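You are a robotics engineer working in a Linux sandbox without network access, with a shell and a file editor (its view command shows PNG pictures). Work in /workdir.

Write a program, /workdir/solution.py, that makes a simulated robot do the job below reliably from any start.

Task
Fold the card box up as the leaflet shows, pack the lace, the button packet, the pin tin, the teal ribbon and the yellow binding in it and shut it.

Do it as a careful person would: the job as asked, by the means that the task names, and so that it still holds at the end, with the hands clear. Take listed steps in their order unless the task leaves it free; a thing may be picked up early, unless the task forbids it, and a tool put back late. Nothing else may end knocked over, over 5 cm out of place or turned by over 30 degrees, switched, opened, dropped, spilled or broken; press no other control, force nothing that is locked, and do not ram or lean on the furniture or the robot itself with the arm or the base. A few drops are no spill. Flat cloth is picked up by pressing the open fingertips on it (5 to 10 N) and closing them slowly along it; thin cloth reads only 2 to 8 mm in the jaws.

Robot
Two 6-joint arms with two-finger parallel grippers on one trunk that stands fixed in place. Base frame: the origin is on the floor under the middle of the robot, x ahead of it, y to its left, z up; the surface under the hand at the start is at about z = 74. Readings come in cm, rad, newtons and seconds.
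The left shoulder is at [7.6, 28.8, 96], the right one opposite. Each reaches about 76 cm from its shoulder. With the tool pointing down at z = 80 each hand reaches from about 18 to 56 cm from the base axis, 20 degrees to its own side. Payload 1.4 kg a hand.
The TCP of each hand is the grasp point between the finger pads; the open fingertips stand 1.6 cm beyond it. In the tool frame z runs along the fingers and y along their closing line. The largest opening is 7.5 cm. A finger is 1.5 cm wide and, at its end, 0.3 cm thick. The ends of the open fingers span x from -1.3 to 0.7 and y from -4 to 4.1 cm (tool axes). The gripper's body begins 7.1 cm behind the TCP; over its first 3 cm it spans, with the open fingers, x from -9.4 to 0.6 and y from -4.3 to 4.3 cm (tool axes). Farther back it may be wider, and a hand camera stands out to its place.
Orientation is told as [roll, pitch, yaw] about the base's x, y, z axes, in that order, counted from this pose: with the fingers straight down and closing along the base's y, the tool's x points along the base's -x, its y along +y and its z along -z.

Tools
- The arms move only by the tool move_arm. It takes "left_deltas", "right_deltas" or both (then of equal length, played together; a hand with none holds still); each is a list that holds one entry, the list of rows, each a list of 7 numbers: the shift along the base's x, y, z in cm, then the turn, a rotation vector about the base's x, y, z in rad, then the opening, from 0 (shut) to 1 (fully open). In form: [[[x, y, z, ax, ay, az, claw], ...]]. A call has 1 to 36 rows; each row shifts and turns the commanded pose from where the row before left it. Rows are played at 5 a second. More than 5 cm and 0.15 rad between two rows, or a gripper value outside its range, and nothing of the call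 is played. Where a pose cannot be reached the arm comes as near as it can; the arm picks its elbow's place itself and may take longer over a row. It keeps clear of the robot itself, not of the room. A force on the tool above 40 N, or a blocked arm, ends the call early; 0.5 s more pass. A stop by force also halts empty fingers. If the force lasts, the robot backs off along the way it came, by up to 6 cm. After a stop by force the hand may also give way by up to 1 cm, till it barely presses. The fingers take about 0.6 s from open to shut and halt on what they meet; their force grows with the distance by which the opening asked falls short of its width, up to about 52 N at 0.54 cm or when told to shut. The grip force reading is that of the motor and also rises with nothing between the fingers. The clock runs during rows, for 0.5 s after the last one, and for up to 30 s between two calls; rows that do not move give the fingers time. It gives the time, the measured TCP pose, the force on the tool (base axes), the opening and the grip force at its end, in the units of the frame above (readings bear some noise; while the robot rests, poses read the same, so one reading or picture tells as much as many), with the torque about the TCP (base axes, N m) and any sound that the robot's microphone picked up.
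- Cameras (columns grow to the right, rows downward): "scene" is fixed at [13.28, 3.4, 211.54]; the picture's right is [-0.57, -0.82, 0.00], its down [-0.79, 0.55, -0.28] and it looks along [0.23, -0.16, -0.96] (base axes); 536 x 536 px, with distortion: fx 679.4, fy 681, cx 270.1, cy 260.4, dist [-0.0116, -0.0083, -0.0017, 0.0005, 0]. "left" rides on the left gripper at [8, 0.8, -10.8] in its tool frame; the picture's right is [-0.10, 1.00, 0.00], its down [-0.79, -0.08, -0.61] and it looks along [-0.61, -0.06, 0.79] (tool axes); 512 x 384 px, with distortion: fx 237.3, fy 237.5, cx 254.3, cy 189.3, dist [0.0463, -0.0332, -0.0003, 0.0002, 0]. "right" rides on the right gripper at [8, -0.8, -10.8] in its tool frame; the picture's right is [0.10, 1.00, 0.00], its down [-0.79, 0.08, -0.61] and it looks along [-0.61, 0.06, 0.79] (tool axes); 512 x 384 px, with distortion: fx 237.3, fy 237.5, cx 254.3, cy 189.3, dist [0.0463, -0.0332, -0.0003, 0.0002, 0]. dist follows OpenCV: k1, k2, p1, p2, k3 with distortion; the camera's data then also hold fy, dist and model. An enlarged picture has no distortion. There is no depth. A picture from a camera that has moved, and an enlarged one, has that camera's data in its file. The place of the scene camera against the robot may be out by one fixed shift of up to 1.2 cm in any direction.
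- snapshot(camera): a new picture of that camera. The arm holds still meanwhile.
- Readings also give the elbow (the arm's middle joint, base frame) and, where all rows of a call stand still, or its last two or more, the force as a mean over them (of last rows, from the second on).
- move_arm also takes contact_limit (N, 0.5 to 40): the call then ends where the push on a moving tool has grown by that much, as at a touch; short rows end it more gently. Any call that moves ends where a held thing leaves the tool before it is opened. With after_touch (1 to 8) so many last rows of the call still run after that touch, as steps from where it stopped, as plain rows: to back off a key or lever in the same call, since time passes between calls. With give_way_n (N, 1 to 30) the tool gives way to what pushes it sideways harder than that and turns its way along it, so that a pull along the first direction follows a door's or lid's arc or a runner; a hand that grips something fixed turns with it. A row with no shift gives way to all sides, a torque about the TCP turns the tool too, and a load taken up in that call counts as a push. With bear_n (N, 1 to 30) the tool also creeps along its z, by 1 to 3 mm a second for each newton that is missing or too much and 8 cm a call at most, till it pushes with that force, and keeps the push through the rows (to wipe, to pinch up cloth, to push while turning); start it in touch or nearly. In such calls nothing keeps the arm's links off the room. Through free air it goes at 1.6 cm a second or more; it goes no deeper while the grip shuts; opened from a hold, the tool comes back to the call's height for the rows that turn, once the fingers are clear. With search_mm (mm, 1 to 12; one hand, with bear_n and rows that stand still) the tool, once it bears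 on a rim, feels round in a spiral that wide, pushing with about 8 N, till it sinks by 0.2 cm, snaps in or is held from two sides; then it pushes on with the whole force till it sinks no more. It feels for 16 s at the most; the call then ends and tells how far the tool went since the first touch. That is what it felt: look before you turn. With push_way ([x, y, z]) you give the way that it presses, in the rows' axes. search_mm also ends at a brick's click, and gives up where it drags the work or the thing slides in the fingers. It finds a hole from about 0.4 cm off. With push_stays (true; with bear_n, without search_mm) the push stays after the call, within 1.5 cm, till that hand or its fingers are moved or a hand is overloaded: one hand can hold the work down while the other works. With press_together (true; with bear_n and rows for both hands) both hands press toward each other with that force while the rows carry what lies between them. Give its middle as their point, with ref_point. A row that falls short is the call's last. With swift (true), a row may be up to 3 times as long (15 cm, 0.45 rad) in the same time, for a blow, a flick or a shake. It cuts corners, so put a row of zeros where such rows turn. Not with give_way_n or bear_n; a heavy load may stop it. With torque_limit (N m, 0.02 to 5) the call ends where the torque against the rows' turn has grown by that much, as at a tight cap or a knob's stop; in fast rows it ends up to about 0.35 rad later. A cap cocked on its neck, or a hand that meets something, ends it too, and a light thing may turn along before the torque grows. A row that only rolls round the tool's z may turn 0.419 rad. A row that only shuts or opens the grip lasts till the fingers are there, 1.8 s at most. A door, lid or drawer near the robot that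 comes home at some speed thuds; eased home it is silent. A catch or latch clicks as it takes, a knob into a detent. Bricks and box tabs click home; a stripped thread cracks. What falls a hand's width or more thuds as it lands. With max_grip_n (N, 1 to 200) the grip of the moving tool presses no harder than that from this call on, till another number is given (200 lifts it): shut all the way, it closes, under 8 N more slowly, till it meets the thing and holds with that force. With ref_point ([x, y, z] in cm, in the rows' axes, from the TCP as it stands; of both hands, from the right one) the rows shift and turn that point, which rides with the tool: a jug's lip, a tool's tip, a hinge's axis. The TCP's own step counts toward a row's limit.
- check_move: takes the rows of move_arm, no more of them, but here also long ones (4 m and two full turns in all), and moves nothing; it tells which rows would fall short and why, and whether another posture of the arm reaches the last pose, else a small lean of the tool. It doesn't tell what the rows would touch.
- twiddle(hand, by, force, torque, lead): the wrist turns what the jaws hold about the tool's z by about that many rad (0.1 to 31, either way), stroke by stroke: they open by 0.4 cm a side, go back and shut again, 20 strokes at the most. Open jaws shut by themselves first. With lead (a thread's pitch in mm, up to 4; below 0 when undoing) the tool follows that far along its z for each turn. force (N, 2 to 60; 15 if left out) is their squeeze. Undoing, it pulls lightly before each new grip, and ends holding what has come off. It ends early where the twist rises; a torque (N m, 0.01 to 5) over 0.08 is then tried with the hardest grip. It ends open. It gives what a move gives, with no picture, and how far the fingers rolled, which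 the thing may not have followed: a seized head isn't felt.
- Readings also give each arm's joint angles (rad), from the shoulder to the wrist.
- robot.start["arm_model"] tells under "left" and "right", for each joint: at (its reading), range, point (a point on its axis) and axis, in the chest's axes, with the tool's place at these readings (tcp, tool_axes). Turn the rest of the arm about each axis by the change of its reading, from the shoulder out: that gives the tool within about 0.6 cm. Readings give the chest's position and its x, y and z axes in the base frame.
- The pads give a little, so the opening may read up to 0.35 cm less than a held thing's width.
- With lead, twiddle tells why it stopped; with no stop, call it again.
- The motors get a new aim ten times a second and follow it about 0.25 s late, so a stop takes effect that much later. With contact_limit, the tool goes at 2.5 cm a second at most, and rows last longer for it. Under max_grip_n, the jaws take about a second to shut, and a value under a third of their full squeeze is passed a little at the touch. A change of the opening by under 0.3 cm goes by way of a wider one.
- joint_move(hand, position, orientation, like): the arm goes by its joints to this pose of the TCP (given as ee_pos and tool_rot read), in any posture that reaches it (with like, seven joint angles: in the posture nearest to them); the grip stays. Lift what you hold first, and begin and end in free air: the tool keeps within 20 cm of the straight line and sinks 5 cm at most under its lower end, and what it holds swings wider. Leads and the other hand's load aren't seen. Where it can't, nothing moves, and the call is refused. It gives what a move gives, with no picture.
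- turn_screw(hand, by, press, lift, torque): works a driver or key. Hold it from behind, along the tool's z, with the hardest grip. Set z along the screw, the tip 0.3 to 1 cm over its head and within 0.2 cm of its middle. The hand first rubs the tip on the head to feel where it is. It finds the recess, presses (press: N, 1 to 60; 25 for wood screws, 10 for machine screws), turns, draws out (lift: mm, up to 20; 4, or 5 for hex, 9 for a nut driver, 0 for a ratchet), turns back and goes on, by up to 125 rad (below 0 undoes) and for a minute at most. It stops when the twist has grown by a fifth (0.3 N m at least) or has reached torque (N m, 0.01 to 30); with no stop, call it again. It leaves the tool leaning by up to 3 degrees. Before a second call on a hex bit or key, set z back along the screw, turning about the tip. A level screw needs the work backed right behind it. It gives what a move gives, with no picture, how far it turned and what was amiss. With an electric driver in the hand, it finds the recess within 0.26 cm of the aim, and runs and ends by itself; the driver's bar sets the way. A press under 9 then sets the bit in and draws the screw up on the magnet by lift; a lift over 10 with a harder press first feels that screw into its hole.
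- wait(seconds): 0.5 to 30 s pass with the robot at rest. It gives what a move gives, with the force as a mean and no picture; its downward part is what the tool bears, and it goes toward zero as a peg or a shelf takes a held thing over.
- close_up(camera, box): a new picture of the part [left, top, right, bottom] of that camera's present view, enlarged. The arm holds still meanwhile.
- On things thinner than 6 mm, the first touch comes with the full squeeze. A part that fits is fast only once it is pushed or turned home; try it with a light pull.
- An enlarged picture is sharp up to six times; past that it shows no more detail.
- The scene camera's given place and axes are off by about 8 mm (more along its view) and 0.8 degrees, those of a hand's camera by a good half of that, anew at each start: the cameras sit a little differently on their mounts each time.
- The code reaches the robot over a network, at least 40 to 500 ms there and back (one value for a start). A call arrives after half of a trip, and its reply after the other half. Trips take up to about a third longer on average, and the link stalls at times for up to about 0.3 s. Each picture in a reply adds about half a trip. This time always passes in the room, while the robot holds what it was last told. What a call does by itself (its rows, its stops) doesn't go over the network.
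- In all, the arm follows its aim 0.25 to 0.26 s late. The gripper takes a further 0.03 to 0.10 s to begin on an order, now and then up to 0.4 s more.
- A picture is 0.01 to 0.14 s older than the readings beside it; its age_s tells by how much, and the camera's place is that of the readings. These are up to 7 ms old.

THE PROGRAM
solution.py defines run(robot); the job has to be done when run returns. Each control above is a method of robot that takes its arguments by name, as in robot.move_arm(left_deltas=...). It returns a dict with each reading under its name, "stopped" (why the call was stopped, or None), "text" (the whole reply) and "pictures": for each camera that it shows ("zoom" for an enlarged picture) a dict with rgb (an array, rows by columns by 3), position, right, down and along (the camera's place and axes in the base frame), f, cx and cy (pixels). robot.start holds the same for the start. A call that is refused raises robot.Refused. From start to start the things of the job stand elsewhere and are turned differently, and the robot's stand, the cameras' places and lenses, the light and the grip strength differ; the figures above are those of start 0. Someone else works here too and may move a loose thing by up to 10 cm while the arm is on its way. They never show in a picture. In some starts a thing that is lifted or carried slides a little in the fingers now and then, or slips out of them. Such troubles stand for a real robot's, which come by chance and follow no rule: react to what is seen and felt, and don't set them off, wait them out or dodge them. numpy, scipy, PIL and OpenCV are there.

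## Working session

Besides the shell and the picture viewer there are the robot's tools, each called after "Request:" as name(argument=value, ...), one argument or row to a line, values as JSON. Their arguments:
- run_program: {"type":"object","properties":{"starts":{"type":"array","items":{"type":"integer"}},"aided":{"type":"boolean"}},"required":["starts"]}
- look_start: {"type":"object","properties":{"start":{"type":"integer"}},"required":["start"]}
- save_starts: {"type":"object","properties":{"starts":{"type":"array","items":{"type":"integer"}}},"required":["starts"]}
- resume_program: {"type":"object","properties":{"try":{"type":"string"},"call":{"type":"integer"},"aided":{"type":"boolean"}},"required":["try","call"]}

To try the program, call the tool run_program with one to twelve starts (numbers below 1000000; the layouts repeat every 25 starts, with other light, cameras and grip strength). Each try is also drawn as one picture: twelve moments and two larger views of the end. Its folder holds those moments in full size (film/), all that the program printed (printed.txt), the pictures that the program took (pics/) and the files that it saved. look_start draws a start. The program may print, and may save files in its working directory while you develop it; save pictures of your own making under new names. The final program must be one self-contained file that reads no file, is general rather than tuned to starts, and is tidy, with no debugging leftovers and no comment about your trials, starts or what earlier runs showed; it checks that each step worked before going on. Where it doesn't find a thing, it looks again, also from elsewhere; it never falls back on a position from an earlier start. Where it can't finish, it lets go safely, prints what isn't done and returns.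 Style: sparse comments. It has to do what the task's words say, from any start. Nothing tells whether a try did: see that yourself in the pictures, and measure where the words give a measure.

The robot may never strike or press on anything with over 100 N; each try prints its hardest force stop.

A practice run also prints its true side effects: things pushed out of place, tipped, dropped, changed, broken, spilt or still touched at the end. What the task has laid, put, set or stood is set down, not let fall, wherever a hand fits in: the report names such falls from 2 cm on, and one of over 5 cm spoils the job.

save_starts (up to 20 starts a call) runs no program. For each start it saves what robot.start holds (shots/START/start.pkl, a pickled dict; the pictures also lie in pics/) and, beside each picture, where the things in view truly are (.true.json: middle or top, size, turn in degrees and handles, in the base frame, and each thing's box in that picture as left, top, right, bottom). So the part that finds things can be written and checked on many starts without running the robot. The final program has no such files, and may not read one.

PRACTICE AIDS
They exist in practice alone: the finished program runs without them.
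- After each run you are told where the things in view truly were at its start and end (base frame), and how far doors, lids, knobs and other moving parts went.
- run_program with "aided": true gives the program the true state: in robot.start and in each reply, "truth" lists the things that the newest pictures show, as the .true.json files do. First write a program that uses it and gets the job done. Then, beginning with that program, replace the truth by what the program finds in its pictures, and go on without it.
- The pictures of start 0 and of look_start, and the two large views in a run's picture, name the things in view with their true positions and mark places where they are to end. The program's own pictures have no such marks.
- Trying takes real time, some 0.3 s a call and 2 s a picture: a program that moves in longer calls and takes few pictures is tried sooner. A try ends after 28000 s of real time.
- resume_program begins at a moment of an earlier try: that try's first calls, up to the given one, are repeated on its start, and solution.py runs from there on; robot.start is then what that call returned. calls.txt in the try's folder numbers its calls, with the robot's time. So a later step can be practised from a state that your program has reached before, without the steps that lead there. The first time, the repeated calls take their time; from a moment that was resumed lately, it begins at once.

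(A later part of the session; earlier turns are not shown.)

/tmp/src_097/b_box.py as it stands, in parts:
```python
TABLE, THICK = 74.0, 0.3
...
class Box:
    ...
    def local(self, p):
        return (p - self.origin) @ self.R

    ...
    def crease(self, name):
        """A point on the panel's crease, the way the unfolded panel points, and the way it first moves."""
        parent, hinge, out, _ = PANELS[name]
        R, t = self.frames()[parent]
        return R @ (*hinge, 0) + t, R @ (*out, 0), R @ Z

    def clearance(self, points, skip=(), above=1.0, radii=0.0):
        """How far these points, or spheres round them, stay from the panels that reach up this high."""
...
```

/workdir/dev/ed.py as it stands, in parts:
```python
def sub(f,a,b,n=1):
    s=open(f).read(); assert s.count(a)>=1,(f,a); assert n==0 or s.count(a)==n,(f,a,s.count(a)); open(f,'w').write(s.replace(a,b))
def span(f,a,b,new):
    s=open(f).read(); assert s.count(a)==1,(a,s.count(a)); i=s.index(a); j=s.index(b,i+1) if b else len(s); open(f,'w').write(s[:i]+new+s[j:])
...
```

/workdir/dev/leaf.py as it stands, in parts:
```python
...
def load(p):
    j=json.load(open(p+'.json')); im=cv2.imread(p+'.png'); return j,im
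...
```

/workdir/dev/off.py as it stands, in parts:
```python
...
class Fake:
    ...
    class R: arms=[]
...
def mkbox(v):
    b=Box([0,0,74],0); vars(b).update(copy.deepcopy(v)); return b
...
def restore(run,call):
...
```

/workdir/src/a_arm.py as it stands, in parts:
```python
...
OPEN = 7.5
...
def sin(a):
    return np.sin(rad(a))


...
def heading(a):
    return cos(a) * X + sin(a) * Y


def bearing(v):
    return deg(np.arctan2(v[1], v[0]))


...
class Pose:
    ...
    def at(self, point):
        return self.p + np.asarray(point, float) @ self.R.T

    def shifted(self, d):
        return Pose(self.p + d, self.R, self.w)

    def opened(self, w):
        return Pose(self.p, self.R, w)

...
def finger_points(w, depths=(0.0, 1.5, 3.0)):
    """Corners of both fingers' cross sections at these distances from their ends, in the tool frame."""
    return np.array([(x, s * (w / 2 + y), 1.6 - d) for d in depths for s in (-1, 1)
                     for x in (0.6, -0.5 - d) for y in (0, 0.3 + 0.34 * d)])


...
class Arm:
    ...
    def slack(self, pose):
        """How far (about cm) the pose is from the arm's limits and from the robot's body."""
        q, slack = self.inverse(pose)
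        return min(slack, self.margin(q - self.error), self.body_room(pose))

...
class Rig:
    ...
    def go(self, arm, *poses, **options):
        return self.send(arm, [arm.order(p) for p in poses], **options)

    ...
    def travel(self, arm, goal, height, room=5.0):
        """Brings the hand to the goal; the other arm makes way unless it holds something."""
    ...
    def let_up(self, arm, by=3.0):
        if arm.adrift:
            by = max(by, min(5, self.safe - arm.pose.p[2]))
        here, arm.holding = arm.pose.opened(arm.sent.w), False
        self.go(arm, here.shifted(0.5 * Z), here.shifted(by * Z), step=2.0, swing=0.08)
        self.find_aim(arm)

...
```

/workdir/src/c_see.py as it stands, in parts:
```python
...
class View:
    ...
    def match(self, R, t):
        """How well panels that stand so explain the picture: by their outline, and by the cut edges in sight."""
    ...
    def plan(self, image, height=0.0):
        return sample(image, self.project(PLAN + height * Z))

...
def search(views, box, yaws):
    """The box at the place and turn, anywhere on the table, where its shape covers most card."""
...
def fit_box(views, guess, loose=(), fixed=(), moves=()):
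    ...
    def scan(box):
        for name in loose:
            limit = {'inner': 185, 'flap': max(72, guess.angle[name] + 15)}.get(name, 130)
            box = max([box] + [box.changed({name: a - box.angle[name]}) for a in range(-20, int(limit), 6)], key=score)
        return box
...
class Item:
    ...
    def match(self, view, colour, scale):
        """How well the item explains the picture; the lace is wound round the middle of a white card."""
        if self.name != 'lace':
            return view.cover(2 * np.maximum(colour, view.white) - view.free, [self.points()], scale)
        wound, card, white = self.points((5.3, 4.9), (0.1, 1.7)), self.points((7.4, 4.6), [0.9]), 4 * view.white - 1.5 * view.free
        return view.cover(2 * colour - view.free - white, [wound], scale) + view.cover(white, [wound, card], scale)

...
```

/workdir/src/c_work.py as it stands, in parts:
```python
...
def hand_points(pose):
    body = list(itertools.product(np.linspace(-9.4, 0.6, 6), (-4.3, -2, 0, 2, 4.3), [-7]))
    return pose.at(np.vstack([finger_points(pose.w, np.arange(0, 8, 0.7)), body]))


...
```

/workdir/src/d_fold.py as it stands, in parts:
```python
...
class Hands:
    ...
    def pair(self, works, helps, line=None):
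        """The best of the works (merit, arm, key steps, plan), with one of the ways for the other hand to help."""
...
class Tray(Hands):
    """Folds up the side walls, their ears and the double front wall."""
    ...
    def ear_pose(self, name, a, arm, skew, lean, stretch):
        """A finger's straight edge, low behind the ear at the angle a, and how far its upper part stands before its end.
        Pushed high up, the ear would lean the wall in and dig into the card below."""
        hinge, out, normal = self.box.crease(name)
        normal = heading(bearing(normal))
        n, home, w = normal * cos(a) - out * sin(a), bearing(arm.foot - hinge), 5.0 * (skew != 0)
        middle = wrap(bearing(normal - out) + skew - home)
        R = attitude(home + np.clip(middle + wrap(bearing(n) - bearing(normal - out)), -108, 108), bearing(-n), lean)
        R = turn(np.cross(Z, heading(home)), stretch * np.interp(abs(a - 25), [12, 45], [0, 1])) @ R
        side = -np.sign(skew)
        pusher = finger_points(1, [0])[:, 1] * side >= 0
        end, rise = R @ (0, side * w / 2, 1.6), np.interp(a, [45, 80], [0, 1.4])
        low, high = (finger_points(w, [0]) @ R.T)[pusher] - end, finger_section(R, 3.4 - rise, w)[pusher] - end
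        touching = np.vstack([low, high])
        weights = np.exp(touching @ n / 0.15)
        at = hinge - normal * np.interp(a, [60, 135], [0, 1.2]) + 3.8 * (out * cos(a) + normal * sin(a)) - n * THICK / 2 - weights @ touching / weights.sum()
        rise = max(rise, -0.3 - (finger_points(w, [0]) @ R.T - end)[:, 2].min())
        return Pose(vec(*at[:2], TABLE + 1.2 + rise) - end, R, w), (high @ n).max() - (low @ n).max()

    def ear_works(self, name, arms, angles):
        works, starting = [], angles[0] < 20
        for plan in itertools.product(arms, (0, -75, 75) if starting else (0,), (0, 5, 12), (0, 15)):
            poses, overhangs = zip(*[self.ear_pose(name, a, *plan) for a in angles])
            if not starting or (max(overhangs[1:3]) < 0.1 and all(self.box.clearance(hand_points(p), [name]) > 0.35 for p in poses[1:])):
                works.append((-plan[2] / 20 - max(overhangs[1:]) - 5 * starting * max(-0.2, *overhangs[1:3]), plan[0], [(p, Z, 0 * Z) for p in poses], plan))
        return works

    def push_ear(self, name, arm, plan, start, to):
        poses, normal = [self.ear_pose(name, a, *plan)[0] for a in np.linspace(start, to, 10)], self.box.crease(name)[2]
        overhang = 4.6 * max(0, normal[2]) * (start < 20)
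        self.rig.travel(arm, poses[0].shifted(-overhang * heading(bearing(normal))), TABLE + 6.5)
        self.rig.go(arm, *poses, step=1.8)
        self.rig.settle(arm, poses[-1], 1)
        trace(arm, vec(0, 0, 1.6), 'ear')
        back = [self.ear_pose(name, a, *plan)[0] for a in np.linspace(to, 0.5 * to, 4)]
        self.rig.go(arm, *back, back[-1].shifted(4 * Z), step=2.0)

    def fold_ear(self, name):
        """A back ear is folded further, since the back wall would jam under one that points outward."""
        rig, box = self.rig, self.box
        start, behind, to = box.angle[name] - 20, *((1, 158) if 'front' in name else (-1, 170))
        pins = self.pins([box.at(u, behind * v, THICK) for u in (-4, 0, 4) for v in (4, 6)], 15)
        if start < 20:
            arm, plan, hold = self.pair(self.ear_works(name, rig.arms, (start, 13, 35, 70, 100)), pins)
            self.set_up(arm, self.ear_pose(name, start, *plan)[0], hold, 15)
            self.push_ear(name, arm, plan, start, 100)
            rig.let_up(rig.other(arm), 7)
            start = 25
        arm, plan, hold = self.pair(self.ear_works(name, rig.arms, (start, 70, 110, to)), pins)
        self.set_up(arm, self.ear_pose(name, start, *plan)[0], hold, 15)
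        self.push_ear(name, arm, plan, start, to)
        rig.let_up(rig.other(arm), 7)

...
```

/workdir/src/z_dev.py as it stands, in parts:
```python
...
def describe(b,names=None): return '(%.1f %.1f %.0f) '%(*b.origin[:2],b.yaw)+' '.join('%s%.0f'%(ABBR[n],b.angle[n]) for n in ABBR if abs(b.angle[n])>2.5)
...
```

```bash
cd /workdir && for s in 26 39; do echo "#### $s"; grep -n "==\|TROUBLE\|NOTE\|look\|pair" runs/108_start$s/log.txt | cut -c1-230 | sed -n '1,60p' | awk '/calibrated/{f=1} f' | head -34; done
```

```text
#### 26
51:== calibrated | call 215 t398 cpu34 (39.6 -8.3 0) 
52:pair right [4, -1, 30, -23.1, 0] hold [11.14  4.45  1.9 ] [ 0.06 -0.47 -0.88] room 3.3 merit 0.9
59:pair right [5, -1, -10, 4.8, 14] hold [-6.49 -0.05  1.89] [ 0.14 -0.2  -0.97] room 3.2 merit 3.7
77:   look5 mis 0.00 off [-0.58  0.3 ] 0.3 
78:== wall far wall | call 266 t511 cpu40 (39.6 -8.4 0) fW86? fF-16? fB-16? fw1
79:pair right [-5, 1, -20, 4.8, 14] hold [2.41 0.39 1.9 ] [-0.02 -0.47 -0.88] room 2.8 merit 0.3
96:   look6 mis 0.00 off [-0.63  0.4 ] -0.1 
97:== wall near wall | call 297 t581 cpu51 (40.6 -8.5 4) nW80 fW85? nF-9 fF-16 nB-9? fB-16? fw1
98:pair left [75, 5, 15] hold [-4.  -6.   1.9] [ 0.  0. -1.] room 5.4 merit 7.3
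101:pair left [0, 0, 15] hold [-0.52 -5.94  1.91] [ 0.08  0.23 -0.97] room 3.6 merit 3.3
104:   look7 mis 0.00 off [-0.63  0.4 ] -0.1 
105:== fold_ear far back ear | call 324 t645 cpu54 (40.6 -8.5 4) nW80? fW74? nF-9 fF-16? nB-9? fB91? fw1
106:pair left [75, 12, 15] hold [ 0.  -6.   1.9] [ 0.  0. -1.] room 4.1 merit 6.6
109:pair left [0, 0, 15] hold [ 0.  -6.   1.9] [ 0.  0. -1.] room 4.2 merit 2.9
112:   look8 mis 0.00 off [-0.63  0.35] -0.1 
113:== fold_ear near back ear | call 351 t702 cpu58 (40.6 -8.5 4) nW68? fW74? nF-9 fF-16? nB86? fB91? fw1
114:pair right [75, 12, 15] hold [0.39 5.99 1.95] [ 0.01 -0.24 -0.97] room 4.3 merit 6.9
116:NOTE ['stopped in row 5 (right hand): the force on the tool passed its limit at 40 N (the readings are from after the stop); the commanded pose is now the measured one']
120:pair right [0, 5, 15] hold [0.39 5.99 1.95] [ 0.01 -0.24 -0.97] room 4.9 merit 5.3
123:   look9 mis 0.00 off [-0.6  0.3] -0.3 
124:== fold_ear near front ear | call 382 t771 cpu63 (45.7 -4.2 18) nW44? fW74? nF-4 fF-16? nB86? fB90 fw1
125:TROUBLE the box is out of reach
126:   look10 mis 0.00 off [-0.65  0.3 ] -0.4 
127:== move box | call 387 t781 cpu63 (45.7 -4.2 18) nW44? fW74? nF-4 fF-16? nB86 fB90 fw1
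128:TROUBLE the box is out of reach
129:   look11 mis 0.00 off [-0.6   0.25] -0.4 
130:== move box | call 392 t786 cpu64 (45.7 -4.2 18) nW44? fW74? nF-4 fF-16? nB86 fB90 fw1
131:TROUBLE the box is out of reach
132:   look12 mis 0.00 off [-0.6  0.3] -0.4 
133:== move box | call 397 t790 cpu65 (45.7 -4.2 18) nW44? fW74? nF-4 fF-16? nB86 fB90 fw1
134:TROUBLE the box is out of reach
135:   look13 mis 0.00 off [-0.6  0.3] -0.4 
136:== move box | call 402 t795 cpu65 (45.7 -4.2 18) nW44? fW74? nF-4 fF-16? nB86 fB90 fw1
137:pair right  hold [-0.   7.   1.9] [ 0.  0. -1.] room 4.1 merit 7.4
#### 39
36:== calibrated | call 128 t201 cpu23 (39.4 -7.6 -1) 
37:pair left [4, 1, 30, -23.1, 0] hold [11.08  3.51  1.9 ] [ 0.12  0.45 -0.88] room 2.8 merit 1.1
45:pair right [5, -1, -10, 4.8, 14] hold [-6.48 -0.07  1.89] [ 0.14 -0.2  -0.97] room 3.2 merit 3.6
63:   look3 mis 0.00 off [-0.02 -0.75] -0.1 
64:== wall far wall | call 180 t303 cpu29 (39.4 -7.6 -1) nW1? fW85? fF-15? fB-15? fw1
65:pair right  hold [-10.7  -0.    1.9] [ 0.  0. -1.] room 4.7 merit 6.2
69:pair left [0, 1, 30, 4.8, 14] hold [ 2.61 -5.22  1.86] [-0.2   0.42 -0.88] room 3.0 merit -0.2
87:   look4 mis 0.01 off [-0.07 -0.75] -0.8 nF+36
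88:== wall near wall | call 230 t403 cpu42 (39.8 -7.6 -2) nW88? fW85? nF-35 fF-15? nB-35 fB-15? nw1 fw1?
89:pair left [75, 5, 15] hold [-0.  -6.   1.9] [ 0.  0. -1.] room 4.6 merit 7.3
92:pair left [0, 0, 15] hold [-3.74 -6.77  1.75] [ 0.13  0.45 -0.88] room 3.9 merit -0.4
95:   look5 mis 0.01 off [ 0.13 -0.75] -0.7 nF+36
96:== fold_ear far back ear | call 257 t460 cpu45 (40.9 -8.5 -10) nW88? fW68? nF-35 fF-11? nB-35 fB66? nw1 fw1?
98:   look6 mis 0.01 off [-0.07 -0.7 ] -0.8 nF+36
99:== move box | call 270 t479 cpu46 (39.3 -7.3 1) nW88? fW68? nF-35 fF-11? nB-35 fB65? nw1 fw1
100:pair left [0, 0, 15] hold [-3.77 -6.78  1.75] [ 0.13  0.45 -0.88] room 3.9 merit 3.8
103:   look7 mis 0.01 off [-0.07 -0.75] -0.8 nF+36
104:== fold_ear far back ear | call 286 t513 cpu48 (39.3 -7.3 1) nW88? fW69? nF-35 fF-11? nB-35 fB88? nw1 fw1
105:pair right  hold [-2.19  6.74  1.96] [ 0.17 -0.17 -0.97] room 4.0 merit 6.5
108:   look8 mis 0.02 off [-0.07 -0.75] -1.0 nF+36
109:== stand_wall far wall | call 301 t545 cpu51 (39.3 -7.3 1) nW88? fW85? nF-35 fF-11? nB-35 fB88? nw1 fw1
110:pair left [75, 5, 0] hold [ 0.1  -6.4   1.86] [ 0.08  0.23 -0.97] room 3.5 merit 3.7
113:pair left [0, 0, 15] hold [ 0.  -6.   1.9] [ 0.  0. -1.] room 4.5 merit 1.7
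116:   look9 mis 0.02 off [-0.07 -0.75] -1.0 nF+35
117:== fold_ear near back ear | call 328 t598 cpu54 (39.3 -7.3 1) nW83? fW85? nF-35 fF-11? nB90 fB88? nw1 fw1
118:pair right [75, 12, 15] hold [0.39 6.02 1.95] [ 0.   -0.24 -0.97] room 4.4 merit 6.9
120:NOTE ['stopped in row 5 (right hand): the force on the tool passed its limit at 40 N (the readings are from after the stop); the commanded pose is now the measured one']
122:NOTE ['stopped in row 5 (right hand): the force on the tool passed its limit at 40 N (the readings are from after the stop); the commanded pose is now the measured one']
126:pair right [0, 5, 15] hold [0.39 6.02 1.95] [ 0.   -0.24 -0.97] room 5.1 merit 5.3
129:   look10 mis 0.00 off [-0.12 -0.85] -0.6 
130:== fold_ear near front ear | call 361 t662 cpu57 (41.8 -4.2 25) nW79 fW85? nF-24 fF-11? nB90 fB88 nw1 fw1
132:   look11 mis 0.00 off [-0.05 -0.75] -0.4 
133:== move box | call 375 t685 cpu58 (39.2 -7.1 1) nW88? fW85? nF-26 fF-11? nB90 fB88? nw1 fw1
134:pair right [75, 12, 15] hold [0.39 6.01 1.95] [ 0.   -0.24 -0.97] room 4.3 merit 5.6
```

```bash
cd /workdir && sed -n '1,/^class Rig/p' src/a_arm.py
```

```text
import collections
import contextlib
import copy
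import itertools
import re

import cv2
import numpy as np
from scipy.spatial.transform import Rotation

X, Y, Z = np.eye(3)
DOWN = np.diag([-1.0, 1.0, -1.0])
OPEN = 7.5
JOINT_STIFFNESS = np.array([8000.0, 8000, 8000, 1000, 1000, 1000])  # N cm per rad
rad, deg, norm = np.radians, np.degrees, np.linalg.norm


class Trouble(Exception):
    pass


def vec(*a):
    return np.array(a, float)


def unit(v):
    return np.asarray(v, float) / norm(v)


def sin(a):
    return np.sin(rad(a))


def cos(a):
    return np.cos(rad(a))


def wrap(a, period=360):
    return (a + period / 2) % period - period / 2


def rot(v):
    return cv2.Rodrigues(np.asarray(v, float))[0]


def turn(axis, angle):
    return rot(np.asarray(axis, float) * rad(angle))


def rotvec(R):
    return Rotation.from_matrix(R).as_rotvec()


def heading(a):
    return cos(a) * X + sin(a) * Y


def bearing(v):
    return deg(np.arctan2(v[1], v[0]))


def attitude(camera, toward=0.0, lean=0.0):
    """Fingers down, the camera on the side `camera`, the wrist then leaned over to the side `toward`."""
    return turn(np.cross(Z, heading(toward)), lean) @ turn(Z, camera - 180) @ DOWN


class Pose:
    """TCP place, tool axes and the opening in cm."""

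    def __init__(self, p, R, w=0.0):
        self.p, self.R, self.w = np.asarray(p, float), R, w

    @classmethod
    def placing(cls, point, at, R, w=0.0):
        return cls(at - R @ point, R, w)

    def at(self, point):
        return self.p + np.asarray(point, float) @ self.R.T

    def shifted(self, d):
        return Pose(self.p + d, self.R, self.w)

    def opened(self, w):
        return Pose(self.p, self.R, w)

    def toward(self, other, t):
        return Pose(self.p + t * (other.p - self.p), rot(t * rotvec(other.R @ self.R.T)) @ self.R,
                    self.w + t * (other.w - self.w))


def finger_points(w, depths=(0.0, 1.5, 3.0)):
    """Corners of both fingers' cross sections at these distances from their ends, in the tool frame."""
    return np.array([(x, s * (w / 2 + y), 1.6 - d) for d in depths for s in (-1, 1)
                     for x in (0.6, -0.5 - d) for y in (0, 0.3 + 0.34 * d)])


def finger_section(R, height, w=0.0):
    """The fingers' level cross section this high above their ends, as offsets from the TCP."""
    low, high = finger_points(w, [0]) @ R.T, finger_points(w, [1]) @ R.T
    return low + (high - low) * ((1.6 * R[2, 2] + height - low[:, 2]) / (high - low)[:, 2])[:, None]


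def hand_bulk(pose):
    """Spheres round the hand: centres and radii."""
    y = pose.w / 2
    half = [(0, y, 0.5, 1), (-1.6, y, -3.1, 1.2), (-3.9, y, -3.7, 1), (-5, 2.4, -10.1, 1.7), (-8.3, 2.4, -7.3, 1.7), (-1.1, 2.6, -7.9, 1.7)]
    balls = np.array(half + [(x, -y, z, r) for x, y, z, r in half] +
                     [(-4.6, 0, -8, 3), (-8, 0, -10.2, 1.6), (-4.8, 0, -15, 2.7), (0.4, 0, -11.6, 1.6), (4, 0, -12, 1), (8.1, 0, -11.9, 1.8)])
    return pose.at(balls[:, :3]), balls[:, 3]


class Arm:
    def __init__(self, name, start):
        self.name, self.sign = name, 1.0 if name == 'right' else -1.0
        model, chest = start['arm_model'][name], np.array(start['chest position'])
        self.live = [0, 1, 3, 4, 5, 6]
        self.home, self.limits = np.array(model['at'])[self.live], np.array(model['range'])[self.live]
        self.points = np.array(model['point'])[self.live] + chest
        self.axes = np.array([unit(model['axis'][i]) for i in self.live])
        self.tcp = np.array(model['tcp']) + chest
        self.tool = Rotation.from_matrix(np.array(model['tool_axes']).T).as_matrix()
        tcp, _, pts, _ = self.forward(np.zeros(6))
        self.foot = vec(*pts[0, :2], pts[1, 2])
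        self.offset, self.upper = pts[1, 0] - pts[0, 0], pts[2, 2] - pts[1, 2]
        fore = pts[3] - pts[2]
        self.fore, self.crank = norm(fore[::2]), np.arctan2(-fore[0], fore[2])
        self.wrist = pts[4, 2] - pts[3, 2]
        self.hand = vec(tcp[0] - pts[5, 0], 0, abs(tcp[1] - pts[0, 1]))
        self.error = np.zeros(6)  # true joint angles less their readings
        self.holding = self.adrift = False
        self.read(start)
        self.sent = self.reading

    def read(self, reply):
        R = Rotation.from_euler('xyz', reply[self.name + '_tool_rot']).as_matrix() @ DOWN
        self.reading = Pose(reply[self.name + '_ee_pos'], R, reply[self.name + '_gripper_width'])
        self.q = self.inverse(self.reading)[0]
        self.width = self.reading.w

    def forward(self, q):
        R, t, pts, axes = np.eye(3), np.zeros(3), [], []
        for p, a, d in zip(self.points, self.axes, q - self.home):
            pts.append(R @ p + t)
            axes.append(R @ a)
            S = rot(a * d)
            t, R = t + R @ (p - S @ p), R @ S
        return R @ self.tcp + t, R @ self.tool, np.array(pts), np.array(axes)

    def inverse(self, pose):
        """Joint angles for a pose, and how far (about cm) it is from the arm's limits."""
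        z = pose.R[:, 2]
        w = pose.p - pose.R @ self.hand - self.foot
        azimuth = np.arctan2(w[1], w[0])
        out = vec(np.cos(azimuth), np.sin(azimuth), 0)
        pitch = np.arctan2(z @ out, z[2]) % (2 * np.pi)
        r, up = w @ out - self.offset - self.wrist * np.sin(pitch), w[2] - self.wrist * np.cos(pitch)
        d, a, b = np.hypot(r, up), self.upper, self.fore
        bend = np.arccos(np.clip((d * d - a * a - b * b) / (2 * a * b), -1, 1))
        q2, q3 = np.arctan2(r, up) - np.arctan2(b * np.sin(bend), a + b * np.cos(bend)), bend + self.crank
        x0 = np.cos(pitch) * out - np.sin(pitch) * Z
        swing = np.arccos(np.clip(self.sign * (z[1] * out[0] - z[0] * out[1]), -1, 1))
        roll = self.sign * np.arctan2(-x0 @ pose.R[:, 1], x0 @ pose.R[:, 0])
        q = vec(self.sign * azimuth, q2, q3, pitch - q2 - q3, swing, roll)
        return q, min(a + b - d, self.margin(q))

    def margin(self, q):
        return 20 * np.minimum(q - self.limits[:, 0], self.limits[:, 1] - q).min()

    def body_room(self, pose):
        centres, radii = hand_bulk(pose)
        plate = norm(np.maximum(0, np.abs(centres) - (19, 48, 85)), axis=1)
        shoulder = np.hypot(norm(centres[:, :2] - self.foot[:2], axis=1) - 7.5, np.maximum(0, centres[:, 2] - 103))
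        return 0.7 + (np.minimum(plate, shoulder) - radii).min()

    def slack(self, pose):
        """How far (about cm) the pose is from the arm's limits and from the robot's body."""
        q, slack = self.inverse(pose)
        return min(slack, self.margin(q - self.error), self.body_room(pose))

    def ease(self, step):
        """The slack of a step (pose, point, force), and of the order for it."""
        slack = self.slack(step[0])
        if slack > 0 and np.any(step[2]):
            order = self.pushing(*step)
            return min(slack, 0.5 + self.inverse(order)[1], self.body_room(order))
        return slack

    def posed(self, q, w):
        return Pose(*self.forward(q)[:2], w)

    @property
    def pose(self):
        return self.posed(self.q + self.error, self.width)

    def give(self, pose, force, point):
        """How far the soft joints yield while this point of the tool exerts the force."""
        _, _, pts, axes = self.forward(self.inverse(pose)[0])
        return np.cross(axes, pose.at(point) - pts) @ force / JOINT_STIFFNESS

    def lag(self):
        return self.inverse(self.sent)[0] - self.q

    def felt(self, point):
        """The force that this point of the tool exerts, judged by the joints' lag."""
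        p, R, pts, axes = self.forward(self.q)
        root = np.sqrt(JOINT_STIFFNESS)
        return np.linalg.lstsq(np.cross(axes, p + R @ point - pts) / root[:, None], self.lag() * root, rcond=None)[0]

    def order(self, pose, give=0.0):
        """The command that brings the hand to the pose; one too far ahead would count as a blocked arm."""
        q = self.inverse(pose)[0] - self.error
        if np.any(give):
            here, ahead = self.posed(q, 0), self.posed(q + give, 0)
            q = q + give / max(1, np.abs(give).max() / 0.3, norm(ahead.p - here.p) / 10.3,
                               norm(rotvec(ahead.R @ here.R.T)) / 0.37)
        return self.posed(q, pose.w)

    def step_to(self, order):
        row = [*(order.p - self.sent.p), *rotvec(order.R @ self.sent.R.T), np.clip(order.w / OPEN, 0, 1)]
        self.sent = order
        return [float(a) for a in row]

    def pushing(self, pose, point, force):
        """The order that makes this point of the tool exert the force at the pose."""
        return self.order(pose, self.give(pose, force, point))

    def bulk(self, pose):
        """Spheres round the hand, wrist and forearm."""
        _, _, pts, axes = self.forward(self.inverse(pose)[0])
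        centres, radii = hand_bulk(pose)
        out = axes[4] * np.sign(axes[4] @ (pts[4] - pts[3]))
        wrist = [pts[4] + 2.8 * out, pts[4], 0.7 * (pts[4] - 4 * out) + 0.3 * pts[3]]
        return np.vstack([centres, wrist, np.linspace(pts[3], pts[2], 5)]), np.r_[radii, 3.6, 2.7, 3.7, 5.2, 3.9, 3.5, 4.2, 6]

    def shapes(self, eye):
        """Point sets whose hulls cover the arm in a picture taken from the eye."""
        pose, joints = self.pose, self.forward(self.q)[2]
        centres, radii = self.bulk(pose)
        ball = np.array([unit(p) for p in itertools.product((-1, 0, 1), repeat=3) if any(p)])
        fingers = pose.at(np.vstack([finger_points(pose.w + 0.2, (-0.2, 3, 6.8)), finger_points(pose.w - 0.3, (0, 8.7))]))
        shapes = [fingers[side * (fingers - pose.p) @ pose.R[:, 1] > -0.2] for side in (-1, 1)]
        shapes.append(pose.at(list(itertools.product((-9.6, 0.8), (-4.6, 4.6), (-6.9, -12)))))
        if norm(eye - centres[17]) > 5:
            links = ((centres[17], 2, centres[15], 2), (pose.at((-4.6, 0, -10)), 5, joints[4], 6), (joints[4], 6, joints[3], 6),
                     (joints[3], 5.5, joints[2], 6.5), (joints[2], 6.5, joints[1], 6.5), (joints[1], 7.5, self.foot - 10 * Z, 7.5))
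            shapes += [np.vstack([a + r * ball, b + s * ball]) for a, r, b, s in links]
        return shapes

    def sweep(self, steps):
        """The bulk at each step (pose, point, force), both where the hand is and where it is told to be."""
        bulks = [self.bulk(p) for pose, point, force in steps for p in (pose, self.order(pose), self.pushing(pose, point, force))]
        return np.vstack([b[0] for b in bulks]), np.concatenate([b[1] for b in bulks])


def gap(a, b):
    return (norm(a[0][:, None] - b[0], axis=2) - a[1][:, None] - b[1]).min()


class Rig:
```

```bash
cd /workdir && sed -n 113,124p runs/108_start26/log.txt | cut -c1-260; sed -n 117,140p runs/108_start39/log.txt | cut -c1-260; cat > /tmp/e.py <<'E'
import sys; sys.path.insert(0,'/workdir/dev')
from off import *
for run,call in (('108_start26',351),('108_start39',328)):
    p=restore(run,call); t=Tray(p); b=p.box
    print(run,describe(b))
    name='near front ear'; start=b.angle[name]-20
    print('crease',[b.local(b.crease(name)[0])],b.crease(name)[1]@b.R,b.crease(name)[2]@b.R)
    for a in (start,13,35,70,100):
        pose,ov=t.ear_pose(name,a,p.rig.right,75,12,15)
        f=b.local(pose.at(finger_points(pose.w,[0])))
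        print('%.0f'%a,'tips',f[:4].mean(0),f[4:].mean(0),'ov %.2f'%ov,'clear %.2f'%b.clearance(hand_points(pose),[name]),'z',pose.R[:,2]@b.R,'x',pose.R[:,0]@b.R, 'body',b.local(pose.at((-9.4,0,-7))))
E
python3 /tmp/e.py; sed -n '/^DEV/p' dev/cfg.py; grep -n "stopped" runs/108_start26/calls.txt | head; sed -n 355,366p runs/108_start26/calls.txt | cut -c1-250
```

```text
== fold_ear near back ear | call 351 t702 cpu58 (40.6 -8.5 4) nW68? fW74? nF-9 fF-16? nB86? fB91? fw1
pair right [75, 12, 15] hold [0.39 5.99 1.95] [ 0.01 -0.24 -0.97] room 4.3 merit 6.9
pin l tip [-0.55  6.57  0.14] F [ -0.35  -0.52 -13.94] w0.00 lag0.09 5.4 (40.6 -8.5 4) nF-9
NOTE ['stopped in row 5 (right hand): the force on the tool passed its limit at 40 N (the readings are from after the stop); the commanded pose is now the measured one']
adrift right [0.06 0.03 0.23] [ 0.   -0.42 -0.27  0.58  0.03 -0.03]
ear r tip [-13.26  -5.45   3.47] F [ 0.2   0.23 -0.66] w4.98 lag0.00 0.1 (45.7 -4.2 18) nF-4
adrift left [ 0.   -0.27  0.81] [ 0.12 -0.76 -0.45  0.52 -0.34  0.23]
pair right [0, 5, 15] hold [0.39 5.99 1.95] [ 0.01 -0.24 -0.97] room 4.9 merit 5.3
pin l tip [-5.15  3.93  0.15] F [ -0.5   -0.34 -14.02] w0.00 lag0.08 5.4 (45.7 -4.2 18) nF-4
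ear r tip [-15.37  -4.15   2.67] F [ 0.01  0.16 -1.08] w0.00 lag0.01 0.3 (45.7 -4.2 18) nF-4
   look9 mis 0.00 off [-0.6  0.3] -0.3 
== fold_ear near front ear | call 382 t771 cpu63 (45.7 -4.2 18) nW44? fW74? nF-4 fF-16? nB86? fB90 fw1
== fold_ear near back ear | call 328 t598 cpu54 (39.3 -7.3 1) nW83? fW85? nF-35 fF-11? nB90 fB88? nw1 fw1
pair right [75, 12, 15] hold [0.39 6.02 1.95] [ 0.   -0.24 -0.97] room 4.4 merit 6.9
pin l tip [0.08 5.5  0.17] F [ -0.     0.33 -14.5 ] w0.01 lag0.08 5.2 (39.3 -7.3 1) nF-35
NOTE ['stopped in row 5 (right hand): the force on the tool passed its limit at 40 N (the readings are from after the stop); the commanded pose is now the measured one']
adrift right [0.26 0.09 0.25] [-0.15 -0.09 -0.53  0.31 -0.08 -0.12]
NOTE ['stopped in row 5 (right hand): the force on the tool passed its limit at 40 N (the readings are from after the stop); the commanded pose is now the measured one']
adrift right [0.34 0.25 0.34] [ 0.17 -0.18 -0.44 -0.18  0.15  0.12]
ear r tip [-10.8   -4.74   3.7 ] F [ 0.75  1.55 -3.47] w5.02 lag0.01 0.7 (41.8 -4.2 25) nF-23
adrift left [0.05 0.02 0.51] [-0.06 -0.64 -0.04  0.34  0.02  0.02]
pair right [0, 5, 15] hold [0.39 6.02 1.95] [ 0.   -0.24 -0.97] room 5.1 merit 5.3
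pin l tip [-1.33  3.21  0.16] F [  0.19   0.26 -14.62] w0.01 lag0.08 5.3 (41.8 -4.2 25) nF-24
ear r tip [-13.06  -3.02   2.7 ] F [ 0.32  0.47 -1.2 ] w0.00 lag0.01 0.1 (41.8 -4.2 25) nF-24
   look10 mis 0.00 off [-0.12 -0.85] -0.6 
== fold_ear near front ear | call 361 t662 cpu57 (41.8 -4.2 25) nW79 fW85? nF-24 fF-11? nB90 fB88 nw1 fw1
took r tip [-9.69 -2.57  4.05] F [ 0.02  0.06 -0.67] w0.26 lag0.01 0.2 (41.8 -4.1 26) nW90 fW85 nF-26 fF-11? nB90 fB88 nw1? fw1?
   look11 mis 0.00 off [-0.05 -0.75] -0.4 
== move box | call 375 t685 cpu58 (39.2 -7.1 1) nW88? fW85? nF-26 fF-11? nB90 fB88? nw1 fw1
pair right [75, 12, 15] hold [0.39 6.01 1.95] [ 0.   -0.24 -0.97] room 4.3 merit 5.6
pin l tip [-0.    5.35  0.19] F [  0.15   0.34 -14.63] w0.01 lag0.08 5.3 (39.2 -7.1 1) nF-26
ear r tip [-5.78 -5.82  3.34] F [ 0.12  1.3  -0.37] w5.06 lag0.02 0.5 (39.3 -7.1 1) nF96
pair right [0, 0, 15] hold [0.39 6.01 1.95] [ 0.   -0.24 -0.97] room 5.0 merit 4.9
pin l tip [-0.13  5.4   0.17] F [  0.2    0.31 -14.65] w0.01 lag0.09 5.2 (39.3 -7.1 1) nF48
ear r tip [-7.78 -4.97  2.63] F [-0.39  0.81 -1.2 ] w0.01 lag0.01 0.5 (39.3 -7.1 1) nF158
   look12 mis 0.00 off [-0.12 -0.75] -0.3 
108_start26 (40.0 -8.1 4) nW71 fW75 nF-8 fF-15 nB90 fB89
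crease [array([-9.22, -7.83,  0.34])] [ 0. -1.  0.] [ 0.94 -0.    0.33]
-28 tips [-9.72 -5.93  1.14] [-4.9  -5.5   3.31] ov 0.77 clear 0.02 z [ 0.41  0.01 -0.91] x [-0.08  1.   -0.03] body [-10.13 -15.17  10.33]
13 tips [ -8.59 -11.8    1.17] [ -3.43 -11.28   2.26] ov -0.83 clear 3.49 z [ 0.2   0.05 -0.98] x [-0.11  0.99  0.03] body [ -6.75 -21.34   9.89]
35 tips [ -7.12 -11.44   1.17] [-2.23 -9.69  2.24] ov -0.82 clear 3.68 z [ 0.17  0.12 -0.98] x [-0.35  0.94  0.05] body [ -2.86 -20.44   9.61]
70 tips [-5.58 -9.58  2.13] [-2.97 -5.52  4.32] ov -1.46 clear 3.82 z [ 0.3   0.3  -0.91] x [-0.82  0.57 -0.08] body [  0.89 -15.48  11.81]
100 tips [-5.69 -7.45  2.54] [-5.54 -2.43  4.23] ov -0.84 clear 3.49 z [ 0.19  0.31 -0.93] x [-0.98  0.09 -0.17] body [ 1.99 -8.41 13.05]
108_start39 (39.2 -8.0 0) nW86 fW86 fF-11 nB92 fB86
crease [array([-9.16, -7.83,  0.35])] [ 0. -1.  0.] [1.   0.   0.06]
-19 tips [-9.79 -6.07  1.14] [-5.05 -5.1   3.3 ] ov 0.64 clear 0.34 z [ 0.41  0.05 -0.91] x [-0.19  0.98 -0.03] body [ -9.13 -15.33  10.31]
13 tips [ -8.56 -11.61   1.17] [ -3.49 -10.49   2.27] ov -0.83 clear 3.26 z [ 0.2   0.05 -0.98] x [-0.21  0.98  0.  ] body [ -5.74 -20.68  10.11]
35 tips [ -7.07 -11.44   1.17] [-2.18 -9.69  2.24] ov -0.82 clear 3.61 z [ 0.17  0.12 -0.98] x [-0.35  0.94  0.05] body [ -2.81 -20.44   9.61]
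70 tips [-5.53 -9.58  2.13] [-2.9  -5.56  4.39] ov -1.54 clear 3.50 z [ 0.28  0.32 -0.9 ] x [-0.82  0.57 -0.06] body [  1.09 -15.7   11.57]
100 tips [-5.64 -7.45  2.54] [-5.48 -2.48  4.35] ov -0.94 clear 2.79 z [ 0.18  0.33 -0.93] x [-0.98  0.09 -0.16] body [ 2.18 -8.65 12.92]
DEV.update(truth=False,tries=4)
355 716.8 s move_arm
356 718.0 s move_arm
357 720.3 s move_arm
358 722.2 s move_arm
359 723.4 s move_arm
360 724.3 s joint_move
361 726.1 s move_arm
362 731.5 s move_arm
363 734.9 s move_arm
364 736.7 s move_arm
365 737.6 s joint_move
366 741.2 s move_arm
```

```bash
cd /workdir && cat > /tmp/p.py <<'E'
import sys; sys.path.insert(0,'dev')
from ed import *
sub(D,"""        normal = heading(bearing(normal))
        n, home, w =""","""        leaning, normal = max(0, normal[2]), heading(bearing(normal))
        if a < 13:
            pose, overhang = self.ear_pose(name, 13, arm, skew, lean, stretch)
            return pose.shifted(-normal * (6 * (sin(13) - sin(a)) + 3.5 * leaning * (13 - a) / 45)), overhang
        n, home, w =""")
sub(D,"""[name]) > 0.35 for p in poses[1:])""","""[name]) > 0.35 for p in poses)""")
span(D,"""        poses, normal = [self.ear_pose(name, a, *plan)[0] for a in np.linspace(start, to, 10)]""","""        self.rig.go(arm, *poses, step=1.8)
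""","""        poses = [self.ear_pose(name, a, *plan)[0] for a in (start, *np.linspace(max(13, start), to, 9))]
        self.rig.travel(arm, poses[0].shifted(4.5 * Z), TABLE + 6.5)
        if not self.rig.go(arm, *poses, step=1.8):
            return self.rig.let_up(arm, 5)
""")
sub(D,"""        start, behind, to = box.angle[name] - 20, *((1, 158) if 'front' in name else (-1, 170))
""","""        behind, to = (1, 158) if 'front' in name else (-1, 170)
        start = box.angle[name] - 20 if box.angle[name] > 5 else min(box.angle[name], -12) - 17
""")
sub(C,"""for a in range(-20, int(limit), 6)]""","""for a in range(-44 if 'ear' in name else -20, int(limit), 6)]""")
E
cat dev/ed.py; python3 /tmp/p.py; sed -n '/def push_ear/,/def back_pins/p' src/d_fold.py; cat dev/simu.py; cat dev/evl.py
```

```text
def sub(f,a,b,n=1):
    s=open(f).read(); assert s.count(a)>=1,(f,a); assert n==0 or s.count(a)==n,(f,a,s.count(a)); open(f,'w').write(s.replace(a,b))
def span(f,a,b,new):
    s=open(f).read(); assert s.count(a)==1,(a,s.count(a)); i=s.index(a); j=s.index(b,i+1) if b else len(s); open(f,'w').write(s[:i]+new+s[j:])
A,B,C,W,D,L,P,G,Z=['/workdir/src/'+n for n in 'a_arm.py b_box.py c_see.py c_work.py d_fold.py e_lid.py f_pack.py g_job.py z_dev.py'.split()]
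    def push_ear(self, name, arm, plan, start, to):
        poses = [self.ear_pose(name, a, *plan)[0] for a in (start, *np.linspace(max(13, start), to, 9))]
        self.rig.travel(arm, poses[0].shifted(4.5 * Z), TABLE + 6.5)
        if not self.rig.go(arm, *poses, step=1.8):
            return self.rig.let_up(arm, 5)
        self.rig.go(arm, *poses, step=1.8)
        self.rig.settle(arm, poses[-1], 1)
        trace(arm, vec(0, 0, 1.6), 'ear')
        back = [self.ear_pose(name, a, *plan)[0] for a in np.linspace(to, 0.5 * to, 4)]
        self.rig.go(arm, *back, back[-1].shifted(4 * Z), step=2.0)

    def fold_ear(self, name):
        """A back ear is folded further, since the back wall would jam under one that points outward."""
        rig, box = self.rig, self.box
        behind, to = (1, 158) if 'front' in name else (-1, 170)
        start = box.angle[name] - 20 if box.angle[name] > 5 else min(box.angle[name], -12) - 17
        pins = self.pins([box.at(u, behind * v, THICK) for u in (-4, 0, 4) for v in (4, 6)], 15)
        if start < 20:
            arm, plan, hold = self.pair(self.ear_works(name, rig.arms, (start, 13, 35, 70, 100)), pins)
            self.set_up(arm, self.ear_pose(name, start, *plan)[0], hold, 15)
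            self.push_ear(name, arm, plan, start, 100)
            rig.let_up(rig.other(arm), 7)
            start = 25
        arm, plan, hold = self.pair(self.ear_works(name, rig.arms, (start, 70, 110, to)), pins)
        self.set_up(arm, self.ear_pose(name, start, *plan)[0], hold, 15)
        self.push_ear(name, arm, plan, start, to)
        rig.let_up(rig.other(arm), 7)

    def back_pins(self, force=HOLD_FORCE):
import sys; sys.path.insert(0,'/workdir/dev')
from off import *
def simulate(place):
    rig=place.rig
    def play(paths,**k):
        for arm,orders in paths.items():
            arm.sent=arm.reading=orders[-1]; arm.q=arm.inverse(orders[-1])[0]; arm.width=orders[-1].w
            print('  play',arm.name,len(orders),place.box.local(arm.pose.p))
        return True
    rig.play=play
if __name__=='__main__':
  for run,call in (('103_start8',1013),('097_start14',808)):
    place=restore(run,call); lid=Lid(place); simulate(place)
    try: lid.spread_walls()
    except Trouble as t: print(t)
import sys; sys.path.insert(0,'dev')
from off import *
cv2.setNumThreads(1)
part=int(sys.argv[1])
files=[f for p in sys.argv[2].split(',') for f in sorted(glob.glob('runs/%s/look*.pkl'%p))][part::2]
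for f in files:
    rec=pickle.load(open(f,'rb')); g=mkbox(rec['guess']); t=mkbox(rec['true'])
    if not set(rec['loose'])&set(LID_FLAPS) or g.angle['lid']>60 or t.angle['back']>80: continue
    name=rec['loose'][0]; views=load_views(os.path.dirname(f),rec)
    g.angle.update(LOCKED,lid=1,back=36)
    if name!='flap': g.angle['flap']=0
    b=fit_box(views,g,[name],[*LOCKED,'lid',*(n for n in LID_FLAPS if n!=name)])
    print(f[5:],name,'%.0f (true %.0f) B%.0f (%.0f %.0f) mis %.2f'%(b.angle[name],t.angle[name],b.angle['back'],t.angle['back'],t.angle['lid'],misfit(views,b)))
```

```bash
cd /workdir && python3 - <<'E'
import sys; sys.path.insert(0,'dev')
from ed import *
sub(D,"""            return self.rig.let_up(arm, 5)
        self.rig.go(arm, *poses, step=1.8)
""","""            return self.rig.let_up(arm, 5)
""")
E
cat > /tmp/e.py <<'E'
import sys,re; sys.path.insert(0,'/workdir/dev')
from off import *
part=int(sys.argv[1])
def log(*a): pass
import off; off.log=log
for d in sorted(glob.glob('/workdir/runs/108_*'))[part::2]:
    marks=[l for l in open(d+'/log.txt') if l.startswith('==')]
    for prev,l in zip(marks,marks[1:]):
        m=re.match(r'== fold_ear (.*) \|',l)
        if not m: continue
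        name=m[1]; call=int(re.search(r'call (\d+)',prev)[1]); run=d.split('/')[-1]
        p=restore(run,call); t=Tray(p); box=p.box; rig=p.rig
        if box.angle[name]>40: continue
        true=mkbox(pickle.load(open('%s/state%d.pkl'%(d,call),'rb'))['true']); true.origin=box.origin
        behind=1 if 'front' in name else -1
        start = box.angle[name] - 20 if box.angle[name] > 5 else min(box.angle[name], -12) - 17
        pins = t.pins([box.at(u, behind * v, THICK) for u in (-4, 0, 4) for v in (4, 6)], 15)
        try: arm, plan, hold = t.pair(t.ear_works(name, rig.arms, (start, 13, 35, 70, 100)), pins)
        except Trouble as e: print(run,name,e,describe(box)); continue
        pose=t.ear_pose(name,start,*plan)[0]
        print(run[4:],name,'est %.0f true %.0f W%.0f'%(box.angle[name],true.angle[name],true.angle[name.split()[0]+' wall']),arm.name[0],plan[1:],'slack %.1f'%arm.slack(pose),'clear %.1f'%min(true.clearance(hand_points(pose.shifted(h*Z))) for h in (0,1,2,3)))
E
python3 /tmp/e.py 0 > /tmp/o0 & python3 /tmp/e.py 1 > /tmp/o1; wait; cat /tmp/o0 /tmp/o1 | grep -v ^pair | sort -k2,3
```

```text
start26 far back ear est -18 true -16 W85 l (75, 5, 15) slack 1.8 clear 2.0
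start28 far back ear est -18 true -18 W85 l (75, 5, 15) slack 1.2 clear 2.3
start29 far back ear est -12 true -12 W84 l (75, 5, 15) slack 1.4 clear 2.3
start30 far back ear est -18 true -18 W86 l (75, 5, 15) slack 1.4 clear 2.4
start32 far back ear est -21 true -21 W86 l (75, 0, 15) slack 2.1 clear 2.3
start33 far back ear est -12 true -11 W85 l (75, 0, 15) slack 0.8 clear 2.2
start34 far back ear est -18 true -18 W85 l (75, 0, 15) slack 1.2 clear 1.8
start35 far back ear est -13 true -12 W75 l (75, 0, 15) slack 0.2 clear 1.1
start36 far back ear est -21 true -20 W86 l (75, 5, 15) slack 1.6 clear 2.1
start39 far back ear est -16 true -15 W85 l (75, 0, 15) slack 1.8 clear 1.8
start42 far back ear est -14 true -13 W84 l (75, 0, 15) slack 2.2 clear 1.8
108_start26 far front ear the hands cannot both reach the box (45.0 -3.6 17) nW43 fW75 nF75 fF-15 nB86 fB89
start28 far front ear est -16 true -18 W76 r (-75, 5, 0) slack 4.3 clear 1.7
start29 far front ear est -13 true -12 W75 r (-75, 12, 15) slack 3.6 clear 1.7
start30 far front ear est -18 true -18 W76 r (-75, 5, 15) slack 4.7 clear 1.5
start32 far front ear est -20 true -19 W76 r (-75, 5, 15) slack 3.7 clear 1.3
start33 far front ear est -11 true -11 W75 r (-75, 12, 15) slack 4.0 clear 1.6
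start34 far front ear est -17 true -17 W75 r (-75, 5, 0) slack 6.3 clear 0.9
start35 far front ear est -12 true -12 W73 r (-75, 5, 15) slack 6.4 clear 1.9
start36 far front ear est -20 true -19 W77 r (-75, 5, 15) slack 5.7 clear 1.5
start39 far front ear est -12 true -11 W85 r (-75, 5, 15) slack 6.8 clear 2.0
start42 far front ear est -13 true -13 W72 r (-75, 5, 15) slack 5.6 clear 1.8
108_start26 near back ear the hands cannot both reach the box (40.0 -8.1 4) nW83 fW76 nF-6 fF-16 nB-9 fB89
108_start29 near back ear the hands cannot both reach the box (39.4 -8.1 -0) nW81 fW76 nF-6 fF-12 fB88
108_start33 near back ear the hands cannot both reach the box (39.0 -8.1 -1) nW70 fW77 nF-34 fF-11 nB-31 fB90
108_start33 near back ear the hands cannot both reach the box (39.0 -8.2 -1) nW88 fW78 nF-34 fF-11 fB93
108_start34 near back ear the hands cannot both reach the box (39.2 -8.0 -1) nW85 fW77 nF-12 fF-17 nB-14 fB92
start28 near back ear est -23 true -21 W85 l (75, 5, 15) slack 1.4 clear 0.0
start30 near back ear est -23 true -19 W84 l (75, 5, 15) slack 1.3 clear 0.0
start32 near back ear est -22 true -21 W85 l (75, 12, 15) slack 1.1 clear 0.1
start35 near back ear est -27 true -26 W86 l (75, 0, 15) slack 1.2 clear 0.0
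start36 near back ear est -24 true -22 W86 l (75, 0, 15) slack 1.2 clear 0.0
start39 near back ear est -37 true -35 W88 l (75, 0, 15) slack 0.5 clear 0.2
start42 near back ear est -31 true -30 W87 l (75, 5, 15) slack 1.3 clear 0.2
start26 near front ear est -3 true -4 W44 r (75, 12, 15) slack 11.9 clear 0.9
start26 near front ear est -8 true -9 W68 r (75, 12, 15) slack 5.2 clear 1.4
start28 near front ear est -13 true -14 W73 r (75, 12, 15) slack 5.1 clear 1.6
start29 near front ear est -6 true -6 W79 r (75, 12, 15) slack 4.3 clear 1.3
start30 near front ear est -15 true -13 W74 r (75, 12, 15) slack 4.7 clear 1.3
start32 near front ear est -19 true -18 W76 r (75, 12, 15) slack 5.4 clear 1.5
start33 near front ear est -34 true -33 W77 r (75, 12, 15) slack 1.5 clear 0.2
start34 near front ear est -12 true -11 W71 r (75, 12, 15) slack 3.6 clear 1.1
start35 near front ear est -28 true -26 W76 r (75, 12, 15) slack 2.5 clear 0.1
start36 near front ear est -21 true -19 W77 r (75, 5, 15) slack 4.5 clear 0.9
start39 near front ear est -28 true -26 W88 r (75, 12, 15) slack 3.6 clear 0.5
start39 near front ear est 1 true -35 W83 r (75, 12, 15) slack 4.6 clear 0.0
start42 near front ear est -33 true -30 W81 r (75, 12, 15) slack 3.5 clear 0.3
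```

```bash
cd /workdir && python3 - <<'E'
import sys; sys.path.insert(0,'dev')
from ed import *
sub(D,"""            return pose.shifted(-normal * (6 * (sin(13) - sin(a)) + 3.5 * leaning * (13 - a) / 45)), overhang
""","""            wider = (OPEN - pose.w) * (skew != 0)
            shift = np.sign(skew) * wider / 2 * pose.R[:, 1] - normal * (6 * (sin(13) - sin(a)) + 3.5 * leaning * (13 - a) / 45)
            return pose.shifted(shift).opened(pose.w + wider), overhang
""")
sub(D,"""        start = box.angle[name] - 20 if box.angle[name] > 5 else min(box.angle[name], -12) - 17
""","""        start = box.angle[name] - np.interp(box.angle[name], [-20, 0], [7, 20])
""")
E
sed -i 's/start = box.angle\[name\] - 20 if.*/start = box.angle[name] - np.interp(box.angle[name], [-20, 0], [7, 20])/' /tmp/e.py
python3 /tmp/e.py 0 > /tmp/o0 & python3 /tmp/e.py 1 > /tmp/o1; wait; cat /tmp/o0 /tmp/o1 | grep -v ^pair | sort -k2,3
```

```text
start26 far back ear est -18 true -16 W85 l (75, 5, 15) slack 3.8 clear 1.9
start28 far back ear est -18 true -18 W85 l (75, 5, 15) slack 3.1 clear 1.7
start29 far back ear est -12 true -12 W84 l (75, 5, 15) slack 3.1 clear 1.9
start30 far back ear est -18 true -18 W86 l (75, 5, 15) slack 3.3 clear 1.6
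start32 far back ear est -21 true -21 W86 l (75, 5, 15) slack 2.5 clear 1.4
start33 far back ear est -12 true -11 W85 l (75, 0, 15) slack 2.5 clear 1.9
start34 far back ear est -18 true -18 W85 l (75, 0, 15) slack 3.2 clear 1.1
start35 far back ear est -13 true -12 W75 l (75, 0, 15) slack 2.1 clear 2.3
start36 far back ear est -21 true -20 W86 l (75, 5, 15) slack 3.6 clear 1.8
start39 far back ear est -16 true -15 W85 l (75, 0, 15) slack 3.7 clear 2.1
start42 far back ear est -14 true -13 W84 l (75, 5, 15) slack 2.2 clear 2.2
108_start26 far front ear the hands cannot both reach the box (45.0 -3.6 17) nW43 fW75 nF75 fF-15 nB86 fB89
start28 far front ear est -16 true -18 W76 r (-75, 12, 0) slack 3.4 clear 1.4
start29 far front ear est -13 true -12 W75 r (-75, 12, 15) slack 5.4 clear 1.7
start30 far front ear est -18 true -18 W76 r (-75, 12, 0) slack 3.8 clear 1.4
start32 far front ear est -20 true -19 W76 r (-75, 5, 15) slack 6.0 clear 1.4
start33 far front ear est -11 true -11 W75 r (-75, 12, 15) slack 5.8 clear 1.9
start34 far front ear est -17 true -17 W75 r (-75, 5, 0) slack 8.0 clear 2.1
start35 far front ear est -12 true -12 W73 r (-75, 5, 15) slack 6.8 clear 1.3
start36 far front ear est -20 true -19 W77 r (-75, 12, 15) slack 5.0 clear 1.3
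start39 far front ear est -12 true -11 W85 r (-75, 5, 15) slack 8.3 clear 1.9
start42 far front ear est -13 true -13 W72 r (-75, 12, 15) slack 4.5 clear 1.4
108_start33 near back ear the hands cannot both reach the box (39.0 -8.1 -1) nW70 fW77 nF-34 fF-11 nB-31 fB90
108_start39 near back ear the hands cannot both reach the box (39.2 -8.0 0) nW91 fW86 fF-11 nB-37 fB86
108_start42 near back ear the hands cannot both reach the box (40.2 -8.1 -1) nW90 fW74 nF-32 fF-13 nB-31 fB89
start26 near back ear est -9 true -9 W80 l (75, 12, 15) slack 2.6 clear 1.6
start28 near back ear est -23 true -21 W85 l (75, 12, 15) slack 2.4 clear 0.8
start29 near back ear est -1 true -7 W78 l (75, 12, 15) slack 2.4 clear 1.8
start30 near back ear est -23 true -19 W84 l (75, 12, 15) slack 2.3 clear 0.9
start32 near back ear est -22 true -21 W85 l (75, 12, 15) slack 3.1 clear 0.8
start33 near back ear est -0 true -33 W88 l (75, 12, 15) slack 2.4 clear 0.2
start34 near back ear est -14 true -11 W82 l (75, 5, 15) slack 3.0 clear 1.3
start35 near back ear est -27 true -26 W86 l (75, 5, 15) slack 2.5 clear 0.6
start36 near back ear est -24 true -22 W86 l (75, 12, 15) slack 1.4 clear 0.8
start26 near front ear est -3 true -4 W44 r (75, 12, 15) slack 11.7 clear 1.4
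start26 near front ear est -8 true -9 W68 r (75, 12, 15) slack 7.2 clear 1.4
start28 near front ear est -13 true -14 W73 r (75, 12, 15) slack 7.0 clear 1.2
start29 near front ear est -6 true -6 W79 r (75, 12, 15) slack 6.2 clear 1.5
start30 near front ear est -15 true -13 W74 r (75, 12, 15) slack 6.6 clear 1.2
start32 near front ear est -19 true -18 W76 r (75, 12, 15) slack 7.5 clear 0.8
start33 near front ear est -34 true -33 W77 r (75, 12, 15) slack 3.6 clear 1.1
start34 near front ear est -12 true -11 W71 r (75, 12, 15) slack 5.4 clear 0.5
start35 near front ear est -28 true -26 W76 r (75, 12, 15) slack 4.6 clear 1.4
start36 near front ear est -21 true -19 W77 r (75, 12, 15) slack 5.6 clear 0.9
start39 near front ear est -28 true -26 W88 r (75, 12, 15) slack 5.6 clear 1.3
start39 near front ear est 1 true -35 W83 r (75, 12, 15) slack 6.8 clear 0.0
start42 near front ear est -33 true -30 W81 r (75, 12, 15) slack 5.5 clear 1.3
```

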